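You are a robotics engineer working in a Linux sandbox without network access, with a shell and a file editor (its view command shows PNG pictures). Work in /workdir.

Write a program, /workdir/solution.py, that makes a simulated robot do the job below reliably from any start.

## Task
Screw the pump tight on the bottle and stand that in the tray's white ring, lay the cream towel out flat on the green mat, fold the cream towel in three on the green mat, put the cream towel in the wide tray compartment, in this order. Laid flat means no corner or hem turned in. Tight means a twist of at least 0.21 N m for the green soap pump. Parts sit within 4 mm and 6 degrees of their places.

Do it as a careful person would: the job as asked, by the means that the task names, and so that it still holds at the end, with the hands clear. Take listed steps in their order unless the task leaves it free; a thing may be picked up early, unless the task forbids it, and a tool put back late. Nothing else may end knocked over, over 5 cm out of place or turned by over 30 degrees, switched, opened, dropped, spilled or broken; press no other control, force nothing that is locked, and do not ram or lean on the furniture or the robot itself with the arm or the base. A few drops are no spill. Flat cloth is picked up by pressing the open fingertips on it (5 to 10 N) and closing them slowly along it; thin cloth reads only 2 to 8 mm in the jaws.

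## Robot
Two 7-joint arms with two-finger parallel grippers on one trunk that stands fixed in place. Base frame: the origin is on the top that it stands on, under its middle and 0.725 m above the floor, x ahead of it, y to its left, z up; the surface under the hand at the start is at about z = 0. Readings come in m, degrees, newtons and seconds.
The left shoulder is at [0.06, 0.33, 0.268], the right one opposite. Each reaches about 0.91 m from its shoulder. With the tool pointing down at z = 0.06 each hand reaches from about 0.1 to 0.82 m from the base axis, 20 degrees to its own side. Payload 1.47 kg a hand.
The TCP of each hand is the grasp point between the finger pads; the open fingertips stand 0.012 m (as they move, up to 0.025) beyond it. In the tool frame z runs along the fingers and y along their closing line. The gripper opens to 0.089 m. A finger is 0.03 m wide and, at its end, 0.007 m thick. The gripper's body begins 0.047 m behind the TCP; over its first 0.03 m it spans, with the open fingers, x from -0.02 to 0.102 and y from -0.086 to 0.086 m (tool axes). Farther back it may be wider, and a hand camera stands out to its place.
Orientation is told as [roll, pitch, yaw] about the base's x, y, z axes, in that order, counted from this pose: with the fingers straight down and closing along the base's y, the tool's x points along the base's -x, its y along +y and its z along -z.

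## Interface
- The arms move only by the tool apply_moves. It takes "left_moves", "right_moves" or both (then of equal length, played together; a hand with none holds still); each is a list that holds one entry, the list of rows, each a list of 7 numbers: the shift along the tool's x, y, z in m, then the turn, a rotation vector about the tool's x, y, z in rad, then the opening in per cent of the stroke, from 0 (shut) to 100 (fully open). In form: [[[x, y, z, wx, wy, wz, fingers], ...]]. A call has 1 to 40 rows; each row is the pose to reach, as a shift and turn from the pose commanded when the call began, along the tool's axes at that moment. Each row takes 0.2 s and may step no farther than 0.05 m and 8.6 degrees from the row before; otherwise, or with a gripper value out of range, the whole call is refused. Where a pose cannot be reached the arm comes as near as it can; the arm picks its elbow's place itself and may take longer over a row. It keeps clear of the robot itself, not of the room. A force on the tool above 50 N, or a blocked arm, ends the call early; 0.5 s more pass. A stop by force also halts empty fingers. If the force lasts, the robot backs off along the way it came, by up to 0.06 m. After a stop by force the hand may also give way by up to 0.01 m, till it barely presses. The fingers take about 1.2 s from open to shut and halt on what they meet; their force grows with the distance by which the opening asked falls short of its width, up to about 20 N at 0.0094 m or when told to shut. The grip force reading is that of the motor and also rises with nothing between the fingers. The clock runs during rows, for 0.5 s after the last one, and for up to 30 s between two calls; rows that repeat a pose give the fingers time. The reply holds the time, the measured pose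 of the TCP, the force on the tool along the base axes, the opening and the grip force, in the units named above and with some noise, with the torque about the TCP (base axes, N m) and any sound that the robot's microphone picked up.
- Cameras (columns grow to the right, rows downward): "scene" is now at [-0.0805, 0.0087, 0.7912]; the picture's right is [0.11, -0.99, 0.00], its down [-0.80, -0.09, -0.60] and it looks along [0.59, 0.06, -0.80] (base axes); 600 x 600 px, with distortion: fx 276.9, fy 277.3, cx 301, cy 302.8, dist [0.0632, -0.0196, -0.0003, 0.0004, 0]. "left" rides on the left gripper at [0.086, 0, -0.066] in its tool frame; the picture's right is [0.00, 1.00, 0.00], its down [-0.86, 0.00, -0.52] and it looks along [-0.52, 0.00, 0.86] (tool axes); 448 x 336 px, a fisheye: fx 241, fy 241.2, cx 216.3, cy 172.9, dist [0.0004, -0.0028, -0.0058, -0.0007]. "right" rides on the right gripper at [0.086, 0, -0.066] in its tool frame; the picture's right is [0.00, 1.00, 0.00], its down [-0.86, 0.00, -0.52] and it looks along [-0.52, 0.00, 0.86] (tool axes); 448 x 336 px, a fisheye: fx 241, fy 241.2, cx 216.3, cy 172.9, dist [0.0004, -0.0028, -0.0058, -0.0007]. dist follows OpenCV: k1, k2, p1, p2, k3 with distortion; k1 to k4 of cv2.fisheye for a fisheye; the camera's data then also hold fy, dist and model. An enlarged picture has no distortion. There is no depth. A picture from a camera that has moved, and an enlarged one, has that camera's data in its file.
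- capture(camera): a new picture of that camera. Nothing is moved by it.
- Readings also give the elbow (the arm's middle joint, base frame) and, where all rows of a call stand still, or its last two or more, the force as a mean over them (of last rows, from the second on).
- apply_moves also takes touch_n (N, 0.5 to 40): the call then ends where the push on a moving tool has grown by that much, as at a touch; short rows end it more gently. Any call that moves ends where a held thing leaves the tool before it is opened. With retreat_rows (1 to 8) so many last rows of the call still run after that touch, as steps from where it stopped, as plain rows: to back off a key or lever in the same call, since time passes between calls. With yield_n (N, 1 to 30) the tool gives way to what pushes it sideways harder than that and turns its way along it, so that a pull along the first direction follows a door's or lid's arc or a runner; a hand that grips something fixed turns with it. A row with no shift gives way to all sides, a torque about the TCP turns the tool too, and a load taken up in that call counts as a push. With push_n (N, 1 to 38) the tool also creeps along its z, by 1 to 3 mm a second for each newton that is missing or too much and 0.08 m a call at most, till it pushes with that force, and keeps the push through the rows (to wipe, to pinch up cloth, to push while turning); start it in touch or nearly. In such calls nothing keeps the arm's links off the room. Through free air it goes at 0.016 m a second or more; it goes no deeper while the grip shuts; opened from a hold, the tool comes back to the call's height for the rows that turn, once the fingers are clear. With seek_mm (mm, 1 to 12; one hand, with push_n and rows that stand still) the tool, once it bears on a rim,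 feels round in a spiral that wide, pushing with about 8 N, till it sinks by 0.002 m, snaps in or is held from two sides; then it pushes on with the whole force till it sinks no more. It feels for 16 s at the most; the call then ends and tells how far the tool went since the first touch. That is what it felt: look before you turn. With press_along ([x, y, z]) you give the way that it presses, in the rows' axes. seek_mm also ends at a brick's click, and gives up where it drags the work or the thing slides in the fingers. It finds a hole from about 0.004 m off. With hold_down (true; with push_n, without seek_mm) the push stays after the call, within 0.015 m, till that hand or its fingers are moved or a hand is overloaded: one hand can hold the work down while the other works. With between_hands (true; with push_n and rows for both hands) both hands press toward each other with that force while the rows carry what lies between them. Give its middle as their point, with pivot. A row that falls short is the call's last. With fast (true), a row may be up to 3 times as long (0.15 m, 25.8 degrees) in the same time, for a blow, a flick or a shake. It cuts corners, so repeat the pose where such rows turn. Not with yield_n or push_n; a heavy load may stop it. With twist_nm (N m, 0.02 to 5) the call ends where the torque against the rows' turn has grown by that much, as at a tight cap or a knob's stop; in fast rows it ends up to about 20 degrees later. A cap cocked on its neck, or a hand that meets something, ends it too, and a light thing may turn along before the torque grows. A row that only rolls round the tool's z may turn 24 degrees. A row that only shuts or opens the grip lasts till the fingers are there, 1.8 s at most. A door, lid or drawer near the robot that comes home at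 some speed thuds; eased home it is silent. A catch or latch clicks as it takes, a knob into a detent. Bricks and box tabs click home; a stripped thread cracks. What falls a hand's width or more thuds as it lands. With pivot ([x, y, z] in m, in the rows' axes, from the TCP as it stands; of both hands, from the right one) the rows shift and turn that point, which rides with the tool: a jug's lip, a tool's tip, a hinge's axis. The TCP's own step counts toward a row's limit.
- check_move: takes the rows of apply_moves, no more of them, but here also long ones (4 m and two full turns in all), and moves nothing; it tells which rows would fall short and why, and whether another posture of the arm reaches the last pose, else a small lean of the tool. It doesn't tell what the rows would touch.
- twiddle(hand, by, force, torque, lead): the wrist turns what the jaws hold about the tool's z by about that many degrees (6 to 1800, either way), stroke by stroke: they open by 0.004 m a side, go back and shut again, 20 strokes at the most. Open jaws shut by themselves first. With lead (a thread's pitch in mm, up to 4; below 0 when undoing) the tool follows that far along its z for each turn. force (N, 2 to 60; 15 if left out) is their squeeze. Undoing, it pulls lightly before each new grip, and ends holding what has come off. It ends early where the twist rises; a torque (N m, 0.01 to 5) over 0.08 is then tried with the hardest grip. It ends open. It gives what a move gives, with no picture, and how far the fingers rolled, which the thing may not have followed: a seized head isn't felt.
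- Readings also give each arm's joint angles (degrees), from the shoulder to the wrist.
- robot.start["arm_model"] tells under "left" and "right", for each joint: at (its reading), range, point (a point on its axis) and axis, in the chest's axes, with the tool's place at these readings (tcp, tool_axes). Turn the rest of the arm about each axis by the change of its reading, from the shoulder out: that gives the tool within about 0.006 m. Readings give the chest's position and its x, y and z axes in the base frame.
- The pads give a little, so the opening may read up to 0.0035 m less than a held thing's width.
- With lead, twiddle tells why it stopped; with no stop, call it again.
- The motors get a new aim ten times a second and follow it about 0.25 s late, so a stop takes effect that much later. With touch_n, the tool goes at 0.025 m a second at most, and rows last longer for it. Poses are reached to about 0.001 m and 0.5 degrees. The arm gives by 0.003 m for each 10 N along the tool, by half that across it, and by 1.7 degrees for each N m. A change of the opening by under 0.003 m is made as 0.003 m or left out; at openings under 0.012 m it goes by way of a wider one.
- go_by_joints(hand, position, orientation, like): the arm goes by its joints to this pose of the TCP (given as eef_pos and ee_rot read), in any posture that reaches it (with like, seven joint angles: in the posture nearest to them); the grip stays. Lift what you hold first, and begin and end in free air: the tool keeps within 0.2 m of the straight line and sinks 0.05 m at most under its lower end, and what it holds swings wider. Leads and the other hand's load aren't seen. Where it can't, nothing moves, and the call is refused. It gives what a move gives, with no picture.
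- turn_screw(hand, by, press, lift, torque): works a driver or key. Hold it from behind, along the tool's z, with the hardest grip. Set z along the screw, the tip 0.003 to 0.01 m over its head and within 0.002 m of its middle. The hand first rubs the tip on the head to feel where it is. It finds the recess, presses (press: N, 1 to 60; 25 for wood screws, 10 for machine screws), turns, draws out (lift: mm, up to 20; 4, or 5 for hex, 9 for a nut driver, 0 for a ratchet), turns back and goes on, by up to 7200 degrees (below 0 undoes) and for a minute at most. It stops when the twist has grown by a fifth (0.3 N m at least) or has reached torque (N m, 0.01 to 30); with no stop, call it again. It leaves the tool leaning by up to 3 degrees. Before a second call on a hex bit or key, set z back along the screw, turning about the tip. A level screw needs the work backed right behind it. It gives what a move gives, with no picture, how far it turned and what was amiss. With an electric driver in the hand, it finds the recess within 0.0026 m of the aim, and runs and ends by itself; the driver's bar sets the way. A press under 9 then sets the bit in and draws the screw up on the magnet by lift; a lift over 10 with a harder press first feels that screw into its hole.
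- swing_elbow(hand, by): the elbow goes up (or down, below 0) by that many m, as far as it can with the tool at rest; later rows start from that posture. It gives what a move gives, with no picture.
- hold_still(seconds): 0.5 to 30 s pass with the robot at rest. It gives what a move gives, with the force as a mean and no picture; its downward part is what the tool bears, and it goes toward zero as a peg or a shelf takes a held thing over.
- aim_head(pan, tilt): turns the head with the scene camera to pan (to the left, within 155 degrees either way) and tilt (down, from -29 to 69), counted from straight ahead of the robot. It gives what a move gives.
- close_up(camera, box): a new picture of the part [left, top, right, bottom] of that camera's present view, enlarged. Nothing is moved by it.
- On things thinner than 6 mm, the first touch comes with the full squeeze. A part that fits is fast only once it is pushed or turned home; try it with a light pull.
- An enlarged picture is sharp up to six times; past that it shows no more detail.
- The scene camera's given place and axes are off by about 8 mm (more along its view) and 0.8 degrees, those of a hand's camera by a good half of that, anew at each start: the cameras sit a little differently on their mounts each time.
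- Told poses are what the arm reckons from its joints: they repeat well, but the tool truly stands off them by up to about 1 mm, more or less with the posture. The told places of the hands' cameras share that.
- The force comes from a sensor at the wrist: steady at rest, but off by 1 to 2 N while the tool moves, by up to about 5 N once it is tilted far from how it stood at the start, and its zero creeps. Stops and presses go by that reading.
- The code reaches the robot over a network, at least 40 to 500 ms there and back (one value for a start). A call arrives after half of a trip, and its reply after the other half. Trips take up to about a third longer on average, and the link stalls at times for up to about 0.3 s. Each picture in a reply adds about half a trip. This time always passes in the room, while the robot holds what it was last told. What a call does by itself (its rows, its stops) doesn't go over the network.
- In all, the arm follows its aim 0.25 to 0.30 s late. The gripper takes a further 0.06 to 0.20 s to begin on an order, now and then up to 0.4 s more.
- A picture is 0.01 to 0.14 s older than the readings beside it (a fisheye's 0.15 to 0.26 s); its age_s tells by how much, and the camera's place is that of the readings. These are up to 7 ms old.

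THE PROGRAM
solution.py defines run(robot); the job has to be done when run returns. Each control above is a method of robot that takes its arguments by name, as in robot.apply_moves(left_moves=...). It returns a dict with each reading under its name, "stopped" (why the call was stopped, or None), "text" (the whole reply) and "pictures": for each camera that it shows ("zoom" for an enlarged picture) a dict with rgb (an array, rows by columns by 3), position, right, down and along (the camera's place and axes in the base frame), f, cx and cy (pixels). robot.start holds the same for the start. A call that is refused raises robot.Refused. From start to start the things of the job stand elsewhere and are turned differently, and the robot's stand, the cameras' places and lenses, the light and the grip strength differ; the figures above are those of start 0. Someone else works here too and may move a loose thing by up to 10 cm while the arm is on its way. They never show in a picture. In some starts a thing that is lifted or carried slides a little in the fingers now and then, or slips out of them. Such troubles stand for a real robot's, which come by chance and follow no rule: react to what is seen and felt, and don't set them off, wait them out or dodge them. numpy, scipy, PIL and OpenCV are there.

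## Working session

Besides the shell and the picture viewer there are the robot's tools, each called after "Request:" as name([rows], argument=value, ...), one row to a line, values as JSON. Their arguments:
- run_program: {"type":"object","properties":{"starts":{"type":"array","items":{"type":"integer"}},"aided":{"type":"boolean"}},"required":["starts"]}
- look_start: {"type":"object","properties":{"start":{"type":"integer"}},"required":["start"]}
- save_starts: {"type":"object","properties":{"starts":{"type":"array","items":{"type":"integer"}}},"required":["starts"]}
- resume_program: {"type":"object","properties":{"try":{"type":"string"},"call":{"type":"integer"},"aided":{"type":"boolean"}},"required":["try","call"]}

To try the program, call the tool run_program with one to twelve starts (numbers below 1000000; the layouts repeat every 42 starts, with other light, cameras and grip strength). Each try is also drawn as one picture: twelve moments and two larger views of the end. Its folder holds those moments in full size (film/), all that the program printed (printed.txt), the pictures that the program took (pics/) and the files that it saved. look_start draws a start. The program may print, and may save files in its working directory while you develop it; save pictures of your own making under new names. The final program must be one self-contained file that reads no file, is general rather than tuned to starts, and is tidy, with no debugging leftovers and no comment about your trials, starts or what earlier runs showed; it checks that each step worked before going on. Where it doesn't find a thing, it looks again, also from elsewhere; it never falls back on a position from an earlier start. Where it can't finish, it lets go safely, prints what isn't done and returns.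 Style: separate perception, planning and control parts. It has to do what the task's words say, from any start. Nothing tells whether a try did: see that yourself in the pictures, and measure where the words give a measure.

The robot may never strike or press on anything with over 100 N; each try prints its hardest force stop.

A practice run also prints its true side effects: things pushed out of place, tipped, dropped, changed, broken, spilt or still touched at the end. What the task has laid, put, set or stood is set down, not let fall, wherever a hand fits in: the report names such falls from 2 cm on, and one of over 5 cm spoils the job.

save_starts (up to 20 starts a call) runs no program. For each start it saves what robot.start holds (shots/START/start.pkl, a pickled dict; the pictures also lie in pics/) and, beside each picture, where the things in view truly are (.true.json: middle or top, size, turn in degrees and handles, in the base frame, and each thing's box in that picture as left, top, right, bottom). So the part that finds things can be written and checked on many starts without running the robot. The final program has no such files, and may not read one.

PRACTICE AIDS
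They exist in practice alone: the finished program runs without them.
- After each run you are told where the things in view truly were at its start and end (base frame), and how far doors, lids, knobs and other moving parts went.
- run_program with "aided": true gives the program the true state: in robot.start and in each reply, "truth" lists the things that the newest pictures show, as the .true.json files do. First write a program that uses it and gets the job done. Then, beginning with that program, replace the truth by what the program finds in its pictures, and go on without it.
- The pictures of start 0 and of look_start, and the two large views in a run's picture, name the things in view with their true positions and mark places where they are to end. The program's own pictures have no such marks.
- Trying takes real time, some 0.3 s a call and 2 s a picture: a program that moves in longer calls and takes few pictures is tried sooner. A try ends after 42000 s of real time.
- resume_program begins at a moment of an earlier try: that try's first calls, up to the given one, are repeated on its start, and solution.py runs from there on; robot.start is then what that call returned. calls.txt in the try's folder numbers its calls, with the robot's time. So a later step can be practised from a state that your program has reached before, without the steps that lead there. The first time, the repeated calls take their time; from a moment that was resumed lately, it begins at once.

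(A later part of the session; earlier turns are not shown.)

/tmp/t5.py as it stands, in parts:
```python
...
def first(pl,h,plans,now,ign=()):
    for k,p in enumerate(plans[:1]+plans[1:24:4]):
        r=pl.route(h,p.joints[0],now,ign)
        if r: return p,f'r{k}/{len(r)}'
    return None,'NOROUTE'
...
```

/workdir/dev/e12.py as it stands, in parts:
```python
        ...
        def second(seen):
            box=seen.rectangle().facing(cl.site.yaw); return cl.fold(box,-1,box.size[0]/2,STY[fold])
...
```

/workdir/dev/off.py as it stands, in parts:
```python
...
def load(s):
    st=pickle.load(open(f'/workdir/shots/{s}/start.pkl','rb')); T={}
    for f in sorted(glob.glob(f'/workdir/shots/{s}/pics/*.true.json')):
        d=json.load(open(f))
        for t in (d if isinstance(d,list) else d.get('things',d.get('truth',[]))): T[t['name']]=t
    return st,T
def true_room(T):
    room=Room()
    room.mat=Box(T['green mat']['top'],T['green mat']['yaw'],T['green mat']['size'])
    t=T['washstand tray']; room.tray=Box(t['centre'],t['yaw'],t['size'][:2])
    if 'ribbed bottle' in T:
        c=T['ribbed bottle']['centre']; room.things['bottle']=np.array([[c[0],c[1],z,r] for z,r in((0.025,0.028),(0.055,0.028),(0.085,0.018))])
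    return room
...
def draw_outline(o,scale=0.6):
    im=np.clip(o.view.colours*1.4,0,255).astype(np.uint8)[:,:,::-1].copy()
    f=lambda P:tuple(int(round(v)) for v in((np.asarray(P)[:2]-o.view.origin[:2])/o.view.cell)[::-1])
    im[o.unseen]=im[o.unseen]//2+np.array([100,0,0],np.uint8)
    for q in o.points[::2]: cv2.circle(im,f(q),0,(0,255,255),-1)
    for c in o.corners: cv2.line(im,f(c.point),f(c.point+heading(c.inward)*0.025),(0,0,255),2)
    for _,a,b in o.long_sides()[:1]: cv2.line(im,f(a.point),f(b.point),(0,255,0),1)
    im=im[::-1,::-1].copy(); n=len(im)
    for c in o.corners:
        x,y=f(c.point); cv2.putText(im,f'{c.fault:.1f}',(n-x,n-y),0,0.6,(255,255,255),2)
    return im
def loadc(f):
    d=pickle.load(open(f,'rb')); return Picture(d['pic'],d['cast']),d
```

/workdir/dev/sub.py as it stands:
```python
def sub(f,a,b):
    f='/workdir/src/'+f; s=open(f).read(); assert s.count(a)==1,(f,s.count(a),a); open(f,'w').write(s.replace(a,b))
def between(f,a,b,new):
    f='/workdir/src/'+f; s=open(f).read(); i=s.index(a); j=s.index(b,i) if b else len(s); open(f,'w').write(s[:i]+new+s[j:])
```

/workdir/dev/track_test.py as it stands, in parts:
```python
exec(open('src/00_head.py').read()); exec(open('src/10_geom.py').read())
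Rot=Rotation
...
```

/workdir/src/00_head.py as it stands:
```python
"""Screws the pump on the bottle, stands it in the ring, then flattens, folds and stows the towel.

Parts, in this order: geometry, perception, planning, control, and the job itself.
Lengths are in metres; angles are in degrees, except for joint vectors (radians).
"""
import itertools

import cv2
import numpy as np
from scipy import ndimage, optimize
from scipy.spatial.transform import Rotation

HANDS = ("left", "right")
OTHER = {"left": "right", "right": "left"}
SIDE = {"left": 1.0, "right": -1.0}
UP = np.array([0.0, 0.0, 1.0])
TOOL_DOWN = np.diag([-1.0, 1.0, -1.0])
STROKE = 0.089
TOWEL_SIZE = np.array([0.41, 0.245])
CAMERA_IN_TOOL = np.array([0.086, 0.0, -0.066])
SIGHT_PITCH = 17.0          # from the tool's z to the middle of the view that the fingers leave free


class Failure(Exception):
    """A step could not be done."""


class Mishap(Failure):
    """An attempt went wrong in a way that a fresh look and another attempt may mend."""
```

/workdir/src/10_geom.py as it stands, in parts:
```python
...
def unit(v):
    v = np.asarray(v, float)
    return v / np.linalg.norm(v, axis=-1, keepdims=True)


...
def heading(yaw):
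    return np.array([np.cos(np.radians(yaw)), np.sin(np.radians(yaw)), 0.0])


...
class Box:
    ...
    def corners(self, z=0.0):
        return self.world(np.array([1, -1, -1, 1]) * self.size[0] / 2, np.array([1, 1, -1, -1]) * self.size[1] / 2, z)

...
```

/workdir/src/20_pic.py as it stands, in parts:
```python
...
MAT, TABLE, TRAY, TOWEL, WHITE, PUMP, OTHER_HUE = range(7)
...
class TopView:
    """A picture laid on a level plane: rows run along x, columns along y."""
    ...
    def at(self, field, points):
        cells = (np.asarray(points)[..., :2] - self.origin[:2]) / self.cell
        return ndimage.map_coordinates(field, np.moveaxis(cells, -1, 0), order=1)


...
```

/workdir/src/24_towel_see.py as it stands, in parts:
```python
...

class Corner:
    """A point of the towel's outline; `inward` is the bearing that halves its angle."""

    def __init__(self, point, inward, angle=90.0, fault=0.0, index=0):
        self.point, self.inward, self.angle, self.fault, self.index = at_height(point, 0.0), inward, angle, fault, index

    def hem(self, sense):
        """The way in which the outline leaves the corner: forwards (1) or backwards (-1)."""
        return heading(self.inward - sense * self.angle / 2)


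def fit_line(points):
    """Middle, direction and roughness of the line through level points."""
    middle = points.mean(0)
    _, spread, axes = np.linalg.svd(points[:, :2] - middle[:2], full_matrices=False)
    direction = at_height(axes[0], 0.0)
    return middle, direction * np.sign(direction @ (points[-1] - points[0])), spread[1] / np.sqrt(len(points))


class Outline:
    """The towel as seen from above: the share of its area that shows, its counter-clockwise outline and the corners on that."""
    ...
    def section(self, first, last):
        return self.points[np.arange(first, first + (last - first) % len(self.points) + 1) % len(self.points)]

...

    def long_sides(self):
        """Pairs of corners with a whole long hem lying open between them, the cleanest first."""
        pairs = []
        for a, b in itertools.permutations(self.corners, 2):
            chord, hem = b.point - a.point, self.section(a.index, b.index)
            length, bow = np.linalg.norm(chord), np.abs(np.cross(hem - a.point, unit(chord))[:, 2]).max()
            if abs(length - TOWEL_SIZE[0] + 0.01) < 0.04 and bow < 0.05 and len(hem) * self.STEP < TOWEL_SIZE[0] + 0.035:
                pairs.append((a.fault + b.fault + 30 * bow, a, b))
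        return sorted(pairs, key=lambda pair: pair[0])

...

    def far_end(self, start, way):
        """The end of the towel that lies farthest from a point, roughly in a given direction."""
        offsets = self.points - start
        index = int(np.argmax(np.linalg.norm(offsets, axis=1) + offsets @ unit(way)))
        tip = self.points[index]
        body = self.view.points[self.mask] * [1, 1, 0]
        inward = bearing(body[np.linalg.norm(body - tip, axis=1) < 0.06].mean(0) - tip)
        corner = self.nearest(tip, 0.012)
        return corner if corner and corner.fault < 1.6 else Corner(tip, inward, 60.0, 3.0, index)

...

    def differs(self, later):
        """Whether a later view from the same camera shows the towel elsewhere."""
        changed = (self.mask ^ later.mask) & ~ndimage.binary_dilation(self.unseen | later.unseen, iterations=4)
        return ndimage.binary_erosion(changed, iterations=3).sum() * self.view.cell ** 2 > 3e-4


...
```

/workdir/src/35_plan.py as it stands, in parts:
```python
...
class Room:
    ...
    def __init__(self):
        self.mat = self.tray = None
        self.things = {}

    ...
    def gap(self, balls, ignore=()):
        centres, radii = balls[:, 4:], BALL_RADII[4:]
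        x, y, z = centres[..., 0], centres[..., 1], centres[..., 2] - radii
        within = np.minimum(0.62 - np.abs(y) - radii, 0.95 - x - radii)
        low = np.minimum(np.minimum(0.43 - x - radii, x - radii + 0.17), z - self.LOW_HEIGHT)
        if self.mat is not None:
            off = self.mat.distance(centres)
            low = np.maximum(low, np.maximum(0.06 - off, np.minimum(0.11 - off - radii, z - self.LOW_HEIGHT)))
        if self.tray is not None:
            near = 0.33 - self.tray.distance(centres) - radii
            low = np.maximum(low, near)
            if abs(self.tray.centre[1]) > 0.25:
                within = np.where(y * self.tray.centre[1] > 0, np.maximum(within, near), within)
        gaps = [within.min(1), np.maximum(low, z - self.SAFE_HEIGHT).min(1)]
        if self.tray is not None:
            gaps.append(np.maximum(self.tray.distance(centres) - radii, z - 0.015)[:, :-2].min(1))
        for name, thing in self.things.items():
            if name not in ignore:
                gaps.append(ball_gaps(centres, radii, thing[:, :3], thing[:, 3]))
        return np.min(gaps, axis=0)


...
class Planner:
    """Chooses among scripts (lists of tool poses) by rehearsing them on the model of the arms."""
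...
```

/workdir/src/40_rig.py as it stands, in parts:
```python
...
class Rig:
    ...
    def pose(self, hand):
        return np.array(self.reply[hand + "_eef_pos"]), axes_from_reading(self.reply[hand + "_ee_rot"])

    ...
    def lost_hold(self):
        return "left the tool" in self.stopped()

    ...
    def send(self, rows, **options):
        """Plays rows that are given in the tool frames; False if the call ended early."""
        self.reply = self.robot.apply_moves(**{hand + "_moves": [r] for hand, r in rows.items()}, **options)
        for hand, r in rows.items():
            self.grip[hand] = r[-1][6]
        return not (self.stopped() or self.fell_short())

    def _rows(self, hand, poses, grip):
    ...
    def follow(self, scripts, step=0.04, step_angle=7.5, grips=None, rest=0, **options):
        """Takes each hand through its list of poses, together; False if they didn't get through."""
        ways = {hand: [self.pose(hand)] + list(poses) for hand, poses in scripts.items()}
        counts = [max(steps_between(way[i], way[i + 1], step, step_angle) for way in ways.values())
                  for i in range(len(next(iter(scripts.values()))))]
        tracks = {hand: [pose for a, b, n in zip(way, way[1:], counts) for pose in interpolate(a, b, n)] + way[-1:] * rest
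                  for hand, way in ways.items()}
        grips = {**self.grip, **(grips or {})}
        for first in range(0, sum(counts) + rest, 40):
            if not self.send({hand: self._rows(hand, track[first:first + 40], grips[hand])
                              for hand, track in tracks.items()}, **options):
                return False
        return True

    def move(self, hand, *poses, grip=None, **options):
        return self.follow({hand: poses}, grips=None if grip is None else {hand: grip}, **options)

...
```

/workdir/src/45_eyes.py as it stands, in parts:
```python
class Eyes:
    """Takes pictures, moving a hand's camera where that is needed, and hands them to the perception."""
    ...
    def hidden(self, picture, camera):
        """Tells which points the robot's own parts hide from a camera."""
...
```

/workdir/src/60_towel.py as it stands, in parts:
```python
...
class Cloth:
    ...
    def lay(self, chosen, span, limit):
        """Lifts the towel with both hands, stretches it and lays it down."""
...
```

```bash
cd /workdir && cat > /tmp/ed.py <<'E'
exec(open('/workdir/dev/sub.py').read())
sub('00_head.py','TOWEL_SIZE = np.array([0.41, 0.245])','TOWEL_SIZE = np.array([0.418, 0.257])')
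f='24_towel_see.py'
between(f,'    def long_sides','    def far_end','''    def hems(self):
        """Whole hems that lie open along the outline, the cleanest first."""
        hems = []
        for a, b in itertools.permutations(self.corners, 2):
            chord, line = b.point - a.point, self.section(a.index, b.index)
            length, bow = np.linalg.norm(chord), np.abs(np.cross(line - a.point, unit(chord))[:, 2]).max()
            long = length > TOWEL_SIZE.mean()
            lack = TOWEL_SIZE[0 if long else 1] - length
            if (-0.015 < lack < 0.05 and bow < 0.13 * length and len(line) * self.STEP < 1.12 * length
                    and min(a.fault, b.fault) < 1.6 and self.share > (0.68 if long else 0.42)):
                hems.append(Hem(a, b, long, min(a.fault, 2.5) + min(b.fault, 2.5) + 60 * bow + 50 * max(lack - 0.005, 0)))
        return sorted(hems, key=lambda hem: hem.fault)

''')
sub(f,'''def fit_line''','''class Hem:
    """A side of the towel between two corners; the cloth lies to the left of the way from the first to the second."""

    def __init__(self, first, second, long, fault=0.0):
        self.corners, self.long, self.fault = (first, second), long, fault
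        self.along = unit(second.point - first.point)
        self.outward = np.cross(self.along, UP)
        self.length, self.depth = TOWEL_SIZE if long else TOWEL_SIZE[::-1]


def fit_line''')
between(f,'    def differs',None,'''    def has_moved(self, later):
        """Whether a later view from the same camera shows bare mat where the towel lay."""
        bared = self.mask & ~self.unseen & (later.view.kind == MAT) & ~later.unseen
        return ndimage.binary_erosion(bared, iterations=3).sum() * self.view.cell ** 2 > 3e-4


''')
sub(f,'''    def hem(self, sense):
        """The way in which the outline leaves the corner: forwards (1) or backwards (-1)."""
        return heading(self.inward - sense * self.angle / 2)

''','')
E
python3 /tmp/ed.py; cat > /tmp/b.py <<'E'
exec(open('/workdir/dev/off.py').read())
st,_=load(0)
for d in sorted(glob.glob('runs/020_*')):
    last=None; prev=None
    for f in sorted(glob.glob(d+'/c*.pkl')):
        p,D=loadc(f)
        if D['camera']!='scene' or 'cream towel' not in D['truth'] or 'washstand tray' not in D['truth']: continue
        t=D['truth']['cream towel']; room=true_room(D['truth'])
        class E: pass
        e=E(); e.rig=E(); e.rig.joints=lambda:D['joints']; e.planner=Planner(st,room)
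        o=Outline(p,room.mat.centre,0.36,Eyes.hidden(e,p,'scene'))
        if t['own_corners']==last:
            if prev.has_moved(o): print('   FALSE MOVE',f)
            continue
        last=t['own_corners']; prev=o; C=np.array(last)
        if C[:,2].max()>0.15: continue
        def near(c): k=np.linalg.norm(C[:,:2]-c.point[:2],axis=1); return f'{k.argmin()}:{k.min()*1000:.0f}(f{c.fault:.1f})'
        if o.share>0.4: print(d[-2:],f[-7:-4],f"{o.share:.2f}/{t['lies_open']}",[('L' if h.long else 's')+f'{h.fault:.1f} '+' '.join(near(c) for c in h.corners) for h in o.hems()[:3]])
E
python3 /tmp/b.py | sed "s/'//g"
```

```text
t0 062 0.55/0.59 [s2.7 0:4(f0.6) 1:2(f0.4)]
t0 092 0.45/0.5 [s3.8 0:4(f2.7) 1:2(f0.5)]
11 035 0.43/0.43 [s4.8 1:3(f0.4) 0:44(f1.3)]
11 063 0.57/0.58 [s2.8 3:2(f1.7) 2:4(f0.4), s3.7 0:3(f0.4) 1:11(f1.6)]
11 088 0.85/0.83 [L3.8 0:3(f0.7) 3:3(f0.5), s4.2 3:3(f0.5) 2:12(f3.8)]
11 112 0.97/0.97 [s1.6 3:1(f0.8) 2:2(f0.6), L1.7 2:2(f0.6) 1:3(f0.7), s4.9 1:3(f0.7) 0:21(f2.4)]
11 133 0.63/0.61 [s1.2 3:3(f0.5) 2:3(f0.4), s1.8 0:32(f1.1) 3:3(f0.5), s2.1 2:3(f0.4) 1:89(f1.1)]
12 036 0.48/0.48 [s4.2 2:5(f1.3) 3:2(f0.6)]
12 087 0.50/0.49 []
12 099 0.50/0.5 []
12 125 0.42/0.4 []
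13 033 0.50/0.51 [s2.9 3:73(f0.8) 1:2(f0.5), s3.2 1:2(f0.5) 0:5(f2.2)]
13 057 0.96/0.94 [s2.0 3:2(f0.6) 2:10(f1.1), L2.5 0:3(f0.6) 3:2(f0.6), s3.4 1:21(f3.0) 0:3(f0.6)]
13 081 1.01/1.0 [s1.4 3:3(f0.6) 2:4(f0.7), s1.6 1:5(f0.8) 0:1(f0.7), L1.7 0:1(f0.7) 3:3(f0.6)]
13 105 0.62/0.59 [s0.9 3:3(f0.4) 2:3(f0.4), s1.2 0:76(f0.7) 3:3(f0.4), s2.5 1:64(f1.4) 0:76(f0.7)]
13 125 0.61/0.59 [s1.6 0:74(f0.7) 3:6(f0.7), s2.0 3:6(f0.7) 2:2(f0.6), s2.4 1:66(f1.3) 0:74(f0.7)]
16 057 0.43/0.4 []
16 085 0.51/0.52 [s3.8 3:2(f0.3) 2:6(f3.4), s4.1 0:5(f4.0) 1:2(f0.4)]
16 109 0.91/0.9 [s2.4 0:3(f0.5) 1:12(f1.4), L2.4 3:2(f0.7) 0:3(f0.5), s3.8 2:13(f3.5) 3:2(f0.7)]
17 040 0.60/0.59 [s3.3 3:1(f0.4) 2:3(f1.4)]
17 075 0.53/0.51 []
17 107 0.45/0.43 [s4.7 3:41(f1.1) 0:71(f6.7)]
t2 039 0.44/0.44 [s3.3 3:4(f0.6) 1:59(f1.0), s4.7 2:8(f2.3) 3:4(f0.6)]
t2 068 0.79/0.78 [s3.9 1:57(f0.9) 0:1(f0.6), L4.4 2:2(f2.5) 1:57(f0.9)]
t2 098 0.85/0.81 [L2.2 0:1(f0.6) 3:4(f0.5), s3.6 3:4(f0.5) 2:7(f2.1), L4.1 2:7(f2.1) 1:54(f0.6)]
t2 114 0.86/0.83 [L2.0 0:2(f0.7) 3:4(f0.7), s2.1 3:4(f0.7) 2:9(f1.1), L2.5 2:9(f1.1) 1:56(f0.5)]
t2 130 0.86/0.83 [L1.7 0:2(f0.5) 3:4(f0.6), s1.9 3:4(f0.6) 2:9(f0.9), L2.8 2:9(f0.9) 1:57(f0.6)]
t2 149 0.48/0.44 []
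28 037 0.43/0.43 [s3.2 3:2(f0.6) 1:58(f0.9), s4.9 2:2(f1.5) 3:2(f0.6)]
28 051 0.43/0.43 [s4.1 3:2(f0.6) 1:55(f1.7), s5.0 2:3(f1.5) 3:2(f0.6)]
28 083 0.51/0.5 [s5.0 0:0(f1.2) 1:9(f4.1)]
28 114 0.93/0.93 [s2.6 3:1(f0.6) 2:3(f0.5), L2.8 2:3(f0.5) 1:7(f0.8), L4.4 0:3(f3.4) 3:1(f0.6)]
29 054 0.58/0.59 [s4.5 3:5(f0.6) 2:49(f1.7), s6.1 0:20(f2.3) 1:2(f0.4)]
29 086 0.68/0.68 [s2.2 2:2(f0.7) 3:3(f1.2), s3.6 1:83(f2.7) 2:2(f0.7)]
29 115 0.97/0.96 [s1.4 2:2(f0.7) 3:2(f0.5), L1.7 3:2(f0.5) 0:2(f0.6), L1.7 1:14(f0.6) 2:2(f0.7)]
29 139 0.59/0.59 [s1.8 0:1(f0.6) 1:3(f0.6), s1.9 2:27(f0.9) 3:27(f0.8), s2.2 1:3(f0.6) 2:27(f0.9)]
t3 042 0.49/0.49 [s6.7 1:26(f1.4) 0:14(f1.9)]
t3 071 0.80/0.78 [s3.3 1:16(f1.5) 0:2(f0.6), L5.9 2:8(f2.6) 1:16(f1.5)]
t3 083 0.80/0.78 [s4.4 1:32(f1.6) 0:3(f0.6), L4.7 0:3(f0.6) 3:4(f0.5), L6.3 2:18(f3.1) 1:32(f1.6)]
t3 104 0.82/0.82 [L3.1 0:1(f0.6) 3:2(f0.7), s4.0 1:34(f1.5) 0:1(f0.6), L5.5 2:27(f2.4) 1:34(f1.5)]
t3 125 0.85/0.84 [L1.9 0:1(f0.6) 3:2(f0.6), s4.1 1:35(f1.6) 0:1(f0.6), s4.9 3:2(f0.6) 2:28(f2.4)]
t3 142 0.87/0.87 [L2.0 0:1(f0.5) 3:2(f0.6), s3.5 3:2(f0.6) 2:33(f1.5), s3.7 1:35(f1.5) 0:1(f0.5)]
t3 174 0.51/0.5 [s2.9 0:162(f0.5) 1:127(f1.1), s4.2 3:3(f3.9) 0:162(f0.5), s4.8 1:127(f1.1) 2:27(f1.3)]
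```

```bash
cd /workdir && cat > /tmp/ed.py <<'E'
s=open('/workdir/dev/off.py').read()
s=s.replace("for _,a,b in o.long_sides()[:1]: cv2.line(im,f(a.point),f(b.point),(0,255,0),1)","for h in o.hems()[:1]: cv2.line(im,f(h.corners[0].point),f(h.corners[1].point),(0,255,0),1)")
s+='''def outline_of(f):
    p,D=loadc(f); room=true_room(D['truth']); st,_=load(0)
    class E: pass
    e=E(); e.rig=E(); e.rig.joints=lambda:D['joints']; e.planner=Planner(st,room)
    return Outline(p,room.mat.centre,0.36,Eyes.hidden(e,p,'scene')),D
def sheet(files,out,size=380,cols=4,half=0.28):
    ims=[]
    for f in files:
        o,D=outline_of(f); im=draw_outline(o); n=len(im); t=D['truth']['cream towel']
        px=lambda c:tuple(int(n-v) for v in((np.array(c)[:2]-o.view.origin[:2])/o.view.cell)[::-1])
        for k,c in enumerate(t['own_corners']): cv2.circle(im,px(c),3,(255,0,255),-1); cv2.putText(im,str(k),(px(c)[0]-14,px(c)[1]+14),0,0.5,(255,0,255),2)
        c=px(o.points.mean(0)); r=int(half/o.view.cell); im=cv2.copyMakeBorder(im,r,r,r,r,cv2.BORDER_CONSTANT)[c[1]:c[1]+2*r,c[0]:c[0]+2*r]
        im=cv2.resize(im,(size,size),interpolation=cv2.INTER_AREA)
        cv2.putText(im,f"{f.split('start')[1][:-4]} {o.share:.2f}/{t['lies_open']}",(3,14),0,0.5,(0,255,255),1); ims.append(im)
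    ims+=[np.zeros_like(ims[0])]*(-len(ims)%cols)
    cv2.imwrite(out,np.vstack([np.hstack(ims[i:i+cols]) for i in range(0,len(ims),cols)]))
'''
open('/workdir/dev/off.py','w').write(s)
E
python3 /tmp/ed.py; cat > /tmp/b2.py <<'E'
exec(open('/workdir/dev/off.py').read())
sheet([f'runs/020_start{s}/c{n:03d}.pkl' for s,n in((0,62),(11,35),(11,63),(12,36),(13,33),(16,85),(17,40),(2,39),(28,37),(28,83),(29,54),(3,42))],'v/m.png')
E
python3 /tmp/b2.py
```

```text
(no output)
```

View /workdir/v/m.png

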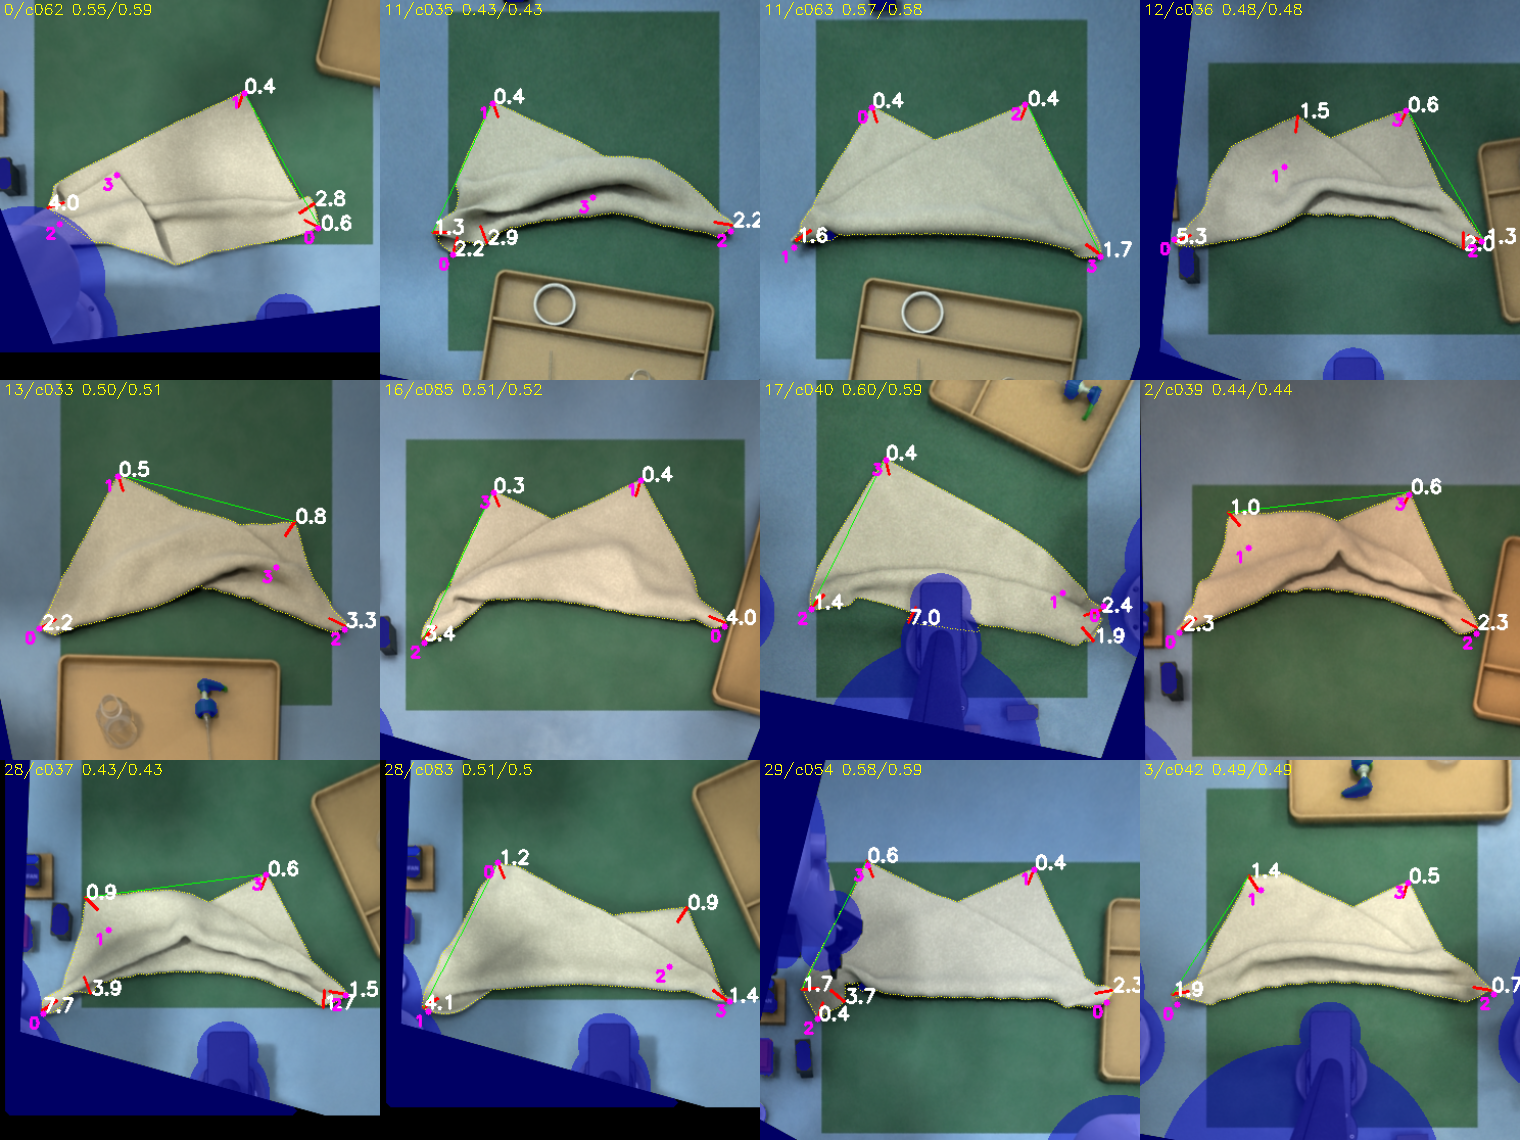

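```bash
cd /workdir && cat > /tmp/ed.py <<'E'
exec(open('/workdir/dev/sub.py').read())
f='24_towel_see.py'
between(f,'    def hems(self)','    def far_end','''    def hems(self):
        """Whole hems that lie open along the outline, the cleanest first.

        On a towel that lies doubled along its diagonal, only a short hem from a clean corner to one of its ends counts."""
        doubled, hems = self.share < DOUBLED_SHARE, []
        extent = {c: np.linalg.norm(self.points - c.point, axis=1).max() for c in self.corners}
        for a, b in itertools.permutations(self.corners, 2):
            chord, line = b.point - a.point, self.section(a.index, b.index)
            length, dent = np.linalg.norm(chord), np.cross(unit(chord), line - a.point)[:, 2]
            hem = Hem(a, b, length > TOWEL_SIZE.mean())
            lack, (inner, outer) = hem.length - length, sorted((a, b), key=extent.get)
            if not (-0.015 < lack < 0.07 and np.abs(dent).max() < 0.13 * length and len(line) * self.STEP < 1.15 * length):
                continue
            hem.fault = 80 * dent.max() - 40 * dent.min() + 50 * max(lack - 0.005, 0)
            if doubled and not hem.long and inner.fault < 1.6 and extent[outer] > max(0.4, max(extent.values()) - 0.025):
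                hem.fault += 3 * inner.fault
                hems.append(hem)
            elif not doubled and min(a.fault, b.fault) < 1.6:
                hem.fault += min(a.fault, 2.5) + min(b.fault, 2.5)
                hems.append(hem)
        return sorted(hems, key=lambda hem: hem.fault)

''')
sub(f,'''class Corner:''','''DOUBLED_SHARE = 0.72


class Corner:''')
sub(f,'''    def __init__(self, first, second, long, fault=0.0):
        self.corners, self.long, self.fault = (first, second), long, fault''','''    def __init__(self, first, second, long):
        self.corners, self.long, self.fault = (first, second), long, 0.0''')
s=open('src/'+f).read()
open('src/'+f,'w').write(s+'''class Clutter:
    """How far each place on the table is from the things that stand around the mat."""

    def __init__(self, mat, tray, pictures):
        self.centre, self.free = mat.centre, False
        for picture in pictures:
            self.add(picture)
        self.free |= (mat.distance(self.view.points) < 0.003) | (tray.distance(self.view.points) < 0.03)
        self._measure()

    def add(self, picture):
        self.view = TopView(picture, self.centre, 0.6, 0.005)
        self.free = self.free | ndimage.binary_opening(np.isin(self.view.kind, (MAT, TABLE)), iterations=2)

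    def update(self, outline):
        """Takes in a new picture; where the towel lies there is no clutter."""
        self.add(outline.view.picture)
        self.free |= outline.view.at(ndimage.binary_dilation(outline.mask, iterations=5).astype(np.float32), self.view.points) > 0.5
        self._measure()

    def _measure(self):
        free = ndimage.binary_closing(self.free, iterations=2)
        self.field = (ndimage.distance_transform_edt(free) - ndimage.distance_transform_edt(~free)) * self.view.cell

    def distance(self, points):
        return self.view.at(self.field, points)


''')
f='35_plan.py'
sub(f,'self.mat = self.tray = None','self.mat = self.tray = self.clutter = None')
sub(f,'''        for name, thing in self.things.items():''','''        if self.clutter is not None:
            gaps.append(np.maximum(self.clutter.distance(centres) - radii, z - 0.04).min(1))
        for name, thing in self.things.items():''')
f='40_rig.py'
between(f,'''        for first in range(0, sum(counts) + rest, 40):''','    def move(','''        first, holding, alarms = 0, list(filter(self.holds, scripts)), 0
        while first < sum(counts) + rest:
            part = {hand: track[first:first + 40] for hand, track in tracks.items()}
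            if self.send({hand: self._rows(hand, poses, grips[hand]) for hand, poses in part.items()}, **options):
                first += 40
            elif self.lost_hold() and all(map(self.holds, holding)) and alarms < 3:
                off = sum(np.linalg.norm([p - self.pose(hand)[0] for p, _ in poses], axis=1) for hand, poses in part.items())
                first, alarms = first + int(off.argmin()), alarms + 1
            else:
                return False
        return True

''')
E
python3 /tmp/ed.py; python3 /tmp/b.py | sed "s/'//g" | awk '$3<"0.72"'| cut -c1-110
```

```text
t0 062 0.55/0.59 [s3.3 0:4(f0.6) 1:2(f0.4)]
t0 092 0.45/0.5 [s2.4 0:4(f2.7) 1:2(f0.5)]
11 035 0.43/0.43 [s4.6 1:3(f0.4) 0:44(f1.3)]
11 063 0.57/0.58 [s2.1 3:2(f1.7) 2:4(f0.4), s2.9 0:3(f0.4) 1:11(f1.6)]
11 133 0.63/0.61 []
12 036 0.48/0.48 [s4.4 2:5(f1.3) 3:2(f0.6)]
12 087 0.50/0.49 []
12 099 0.50/0.5 []
12 125 0.42/0.4 []
13 033 0.50/0.51 [s2.0 1:2(f0.5) 0:5(f2.2)]
13 105 0.62/0.59 []
13 125 0.61/0.59 []
16 057 0.43/0.4 []
16 085 0.51/0.52 [s2.0 3:2(f0.3) 2:6(f3.4), s2.9 0:5(f4.0) 1:2(f0.4)]
17 040 0.60/0.59 [s2.4 3:1(f0.4) 2:3(f1.4)]
17 075 0.53/0.51 [s5.0 2:1(f0.5) 3:3(f1.5)]
17 107 0.45/0.43 [s4.9 2:1(f0.5) 3:41(f1.1)]
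t2 039 0.44/0.44 [s3.9 2:8(f2.3) 3:4(f0.6)]
t2 149 0.48/0.44 []
28 037 0.43/0.43 [s5.0 2:2(f1.5) 3:2(f0.6)]
28 051 0.43/0.43 [s4.9 2:3(f1.5) 3:2(f0.6)]
28 083 0.51/0.5 [s4.7 0:0(f1.2) 1:9(f4.1)]
29 054 0.58/0.59 [s4.1 3:5(f0.6) 2:49(f1.7), s5.1 0:20(f2.3) 1:2(f0.4)]
29 086 0.68/0.68 [s4.2 2:2(f0.7) 3:3(f1.2)]
29 139 0.59/0.59 []
t3 042 0.49/0.49 [s5.6 2:6(f0.7) 3:3(f0.5), s7.8 1:26(f1.4) 0:14(f1.9)]
t3 174 0.51/0.5 []
```

```bash
cd /workdir; wc -l src/*.py dev/*.py; cat src/00_head.py src/10_geom.py
```

```text
    31 src/00_head.py
    91 src/10_geom.py
   107 src/20_pic.py
   109 src/21_scene.py
   147 src/22_pump_see.py
   190 src/24_towel_see.py
   119 src/30_arm.py
   167 src/35_plan.py
   147 src/36_pump_plan.py
   177 src/37_cloth_plan.py
   162 src/40_rig.py
   156 src/45_eyes.py
   376 src/50_pump.py
   210 src/60_towel.py
    41 src/62_laundry.py
    23 dev/e1.py
    13 dev/e10.py
     6 dev/e11.py
    35 dev/e12.py
    23 dev/e2.py
    17 dev/e3.py
    26 dev/e4.py
    80 dev/e5.py
    82 dev/e6.py
    24 dev/e7.py
    60 dev/e8.py
    15 dev/e9.py
     9 dev/fmt.py
    48 dev/hooks.py
     1 dev/ids.py
    15 dev/kin0.py
    96 dev/lib0.py
    40 dev/mock.py
    58 dev/off.py
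    18 dev/ov.py
    57 dev/pmock.py
    10 dev/quick.py
     4 dev/sub.py
    22 dev/tp.py
    22 dev/track_test.py
    16 dev/tv.py
    46 dev/wrap.py
  3096 total
"""Screws the pump on the bottle, stands it in the ring, then flattens, folds and stows the towel.

Parts, in this order: geometry, perception, planning, control, and the job itself.
Lengths are in metres; angles are in degrees, except for joint vectors (radians).
"""
import itertools

import cv2
import numpy as np
from scipy import ndimage, optimize
from scipy.spatial.transform import Rotation

HANDS = ("left", "right")
OTHER = {"left": "right", "right": "left"}
SIDE = {"left": 1.0, "right": -1.0}
UP = np.array([0.0, 0.0, 1.0])
TOOL_DOWN = np.diag([-1.0, 1.0, -1.0])
STROKE = 0.089
TOWEL_SIZE = np.array([0.418, 0.257])
CAMERA_IN_TOOL = np.array([0.086, 0.0, -0.066])
SIGHT_PITCH = 17.0          # from the tool's z to the middle of the view that the fingers leave free


class Failure(Exception):
    """A step could not be done."""


class Mishap(Failure):
    """An attempt went wrong in a way that a fresh look and another attempt may mend."""


# ---------------------------------------------------------------- geometry

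def unit(v):
    v = np.asarray(v, float)
    return v / np.linalg.norm(v, axis=-1, keepdims=True)


def at_height(point, z):
    return np.array([point[0], point[1], z], float)


def heading(yaw):
    return np.array([np.cos(np.radians(yaw)), np.sin(np.radians(yaw)), 0.0])


def bearing(v):
    return float(np.degrees(np.arctan2(v[1], v[0])))


def wrap(angle, period=360.0):
    return (angle + period / 2) % period - period / 2


def turn(axis, angle):
    return Rotation.from_rotvec(unit(axis) * angle, degrees=True).as_matrix()


def tool(yaw, lean=0.0, towards=None):
    """Tool axes with the fingers down and the camera facing `yaw`; `lean` tips the fingers that way, or `towards`."""
    return turn(heading((yaw if towards is None else towards) + 90), -lean) @ turn(UP, yaw) @ TOOL_DOWN


def axes_from_reading(angles):
    return Rotation.from_euler("xyz", angles, degrees=True).as_matrix() @ TOOL_DOWN


def reading_from_axes(axes):
    spin = axes @ TOOL_DOWN.T
    yaw = bearing(spin[:, 0])
    rest = turn(UP, -yaw) @ spin
    return np.array([bearing([rest[1, 1], -rest[1, 2]]), bearing([rest[0, 0], -rest[2, 0]]), yaw])


def viewpoint(target, yaw, distance, depression=90.0):
    """Tool pose from which the hand's camera looks at a target."""
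    axes = tool(yaw, 90.0 - depression - SIGHT_PITCH)
    sight = tool(yaw, 90.0 - depression)[:, 2]
    return np.asarray(target) - sight * distance - axes @ CAMERA_IN_TOOL, axes


class Box:
    """A level rectangle; its first side runs along `yaw`."""

    def __init__(self, centre, yaw, size):
        self.centre, self.yaw, self.size = at_height(centre, 0.0), float(yaw), np.asarray(size, float)
        self.along, self.across = heading(yaw), heading(yaw + 90)

    def local(self, points):
        offset = np.asarray(points)[..., :2] - self.centre[:2]
        return np.stack([offset @ self.along[:2], offset @ self.across[:2]], -1)

    def world(self, u, v, z=0.0):
        u, v = np.asarray(u, float)[..., None], np.asarray(v, float)[..., None]
        return self.centre + u * self.along + v * self.across + z * UP

    def corners(self, z=0.0):
        return self.world(np.array([1, -1, -1, 1]) * self.size[0] / 2, np.array([1, 1, -1, -1]) * self.size[1] / 2, z)

    def facing(self, yaw):
        """The same rectangle with its first side as near to a bearing as may be."""
        quarters = int(round((yaw - self.yaw) / 90))
        return Box(self.centre, self.yaw + 90 * quarters, self.size[::-1] if quarters % 2 else self.size)

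    def distance(self, points):
        """Level distance to the outline, negative inside."""
        excess = np.abs(self.local(points)) - self.size / 2
        return np.linalg.norm(np.maximum(excess, 0), axis=-1) + np.minimum(excess.max(-1), 0)


def steps_between(a, b, step, step_angle):
    angle = np.degrees(Rotation.from_matrix(a[1].T @ b[1]).magnitude())
    return max(1, int(np.ceil(max(np.linalg.norm(b[0] - a[0]) / step, angle / step_angle) - 1e-6)))


def interpolate(a, b, count):
    """`count` poses from just after pose a up to pose b."""
    spin = Rotation.from_matrix(a[1].T @ b[1]).as_rotvec()
    return [(a[0] + (b[0] - a[0]) * t, a[1] @ Rotation.from_rotvec(spin * t).as_matrix())
            for t in np.arange(1, count + 1) / count]
```

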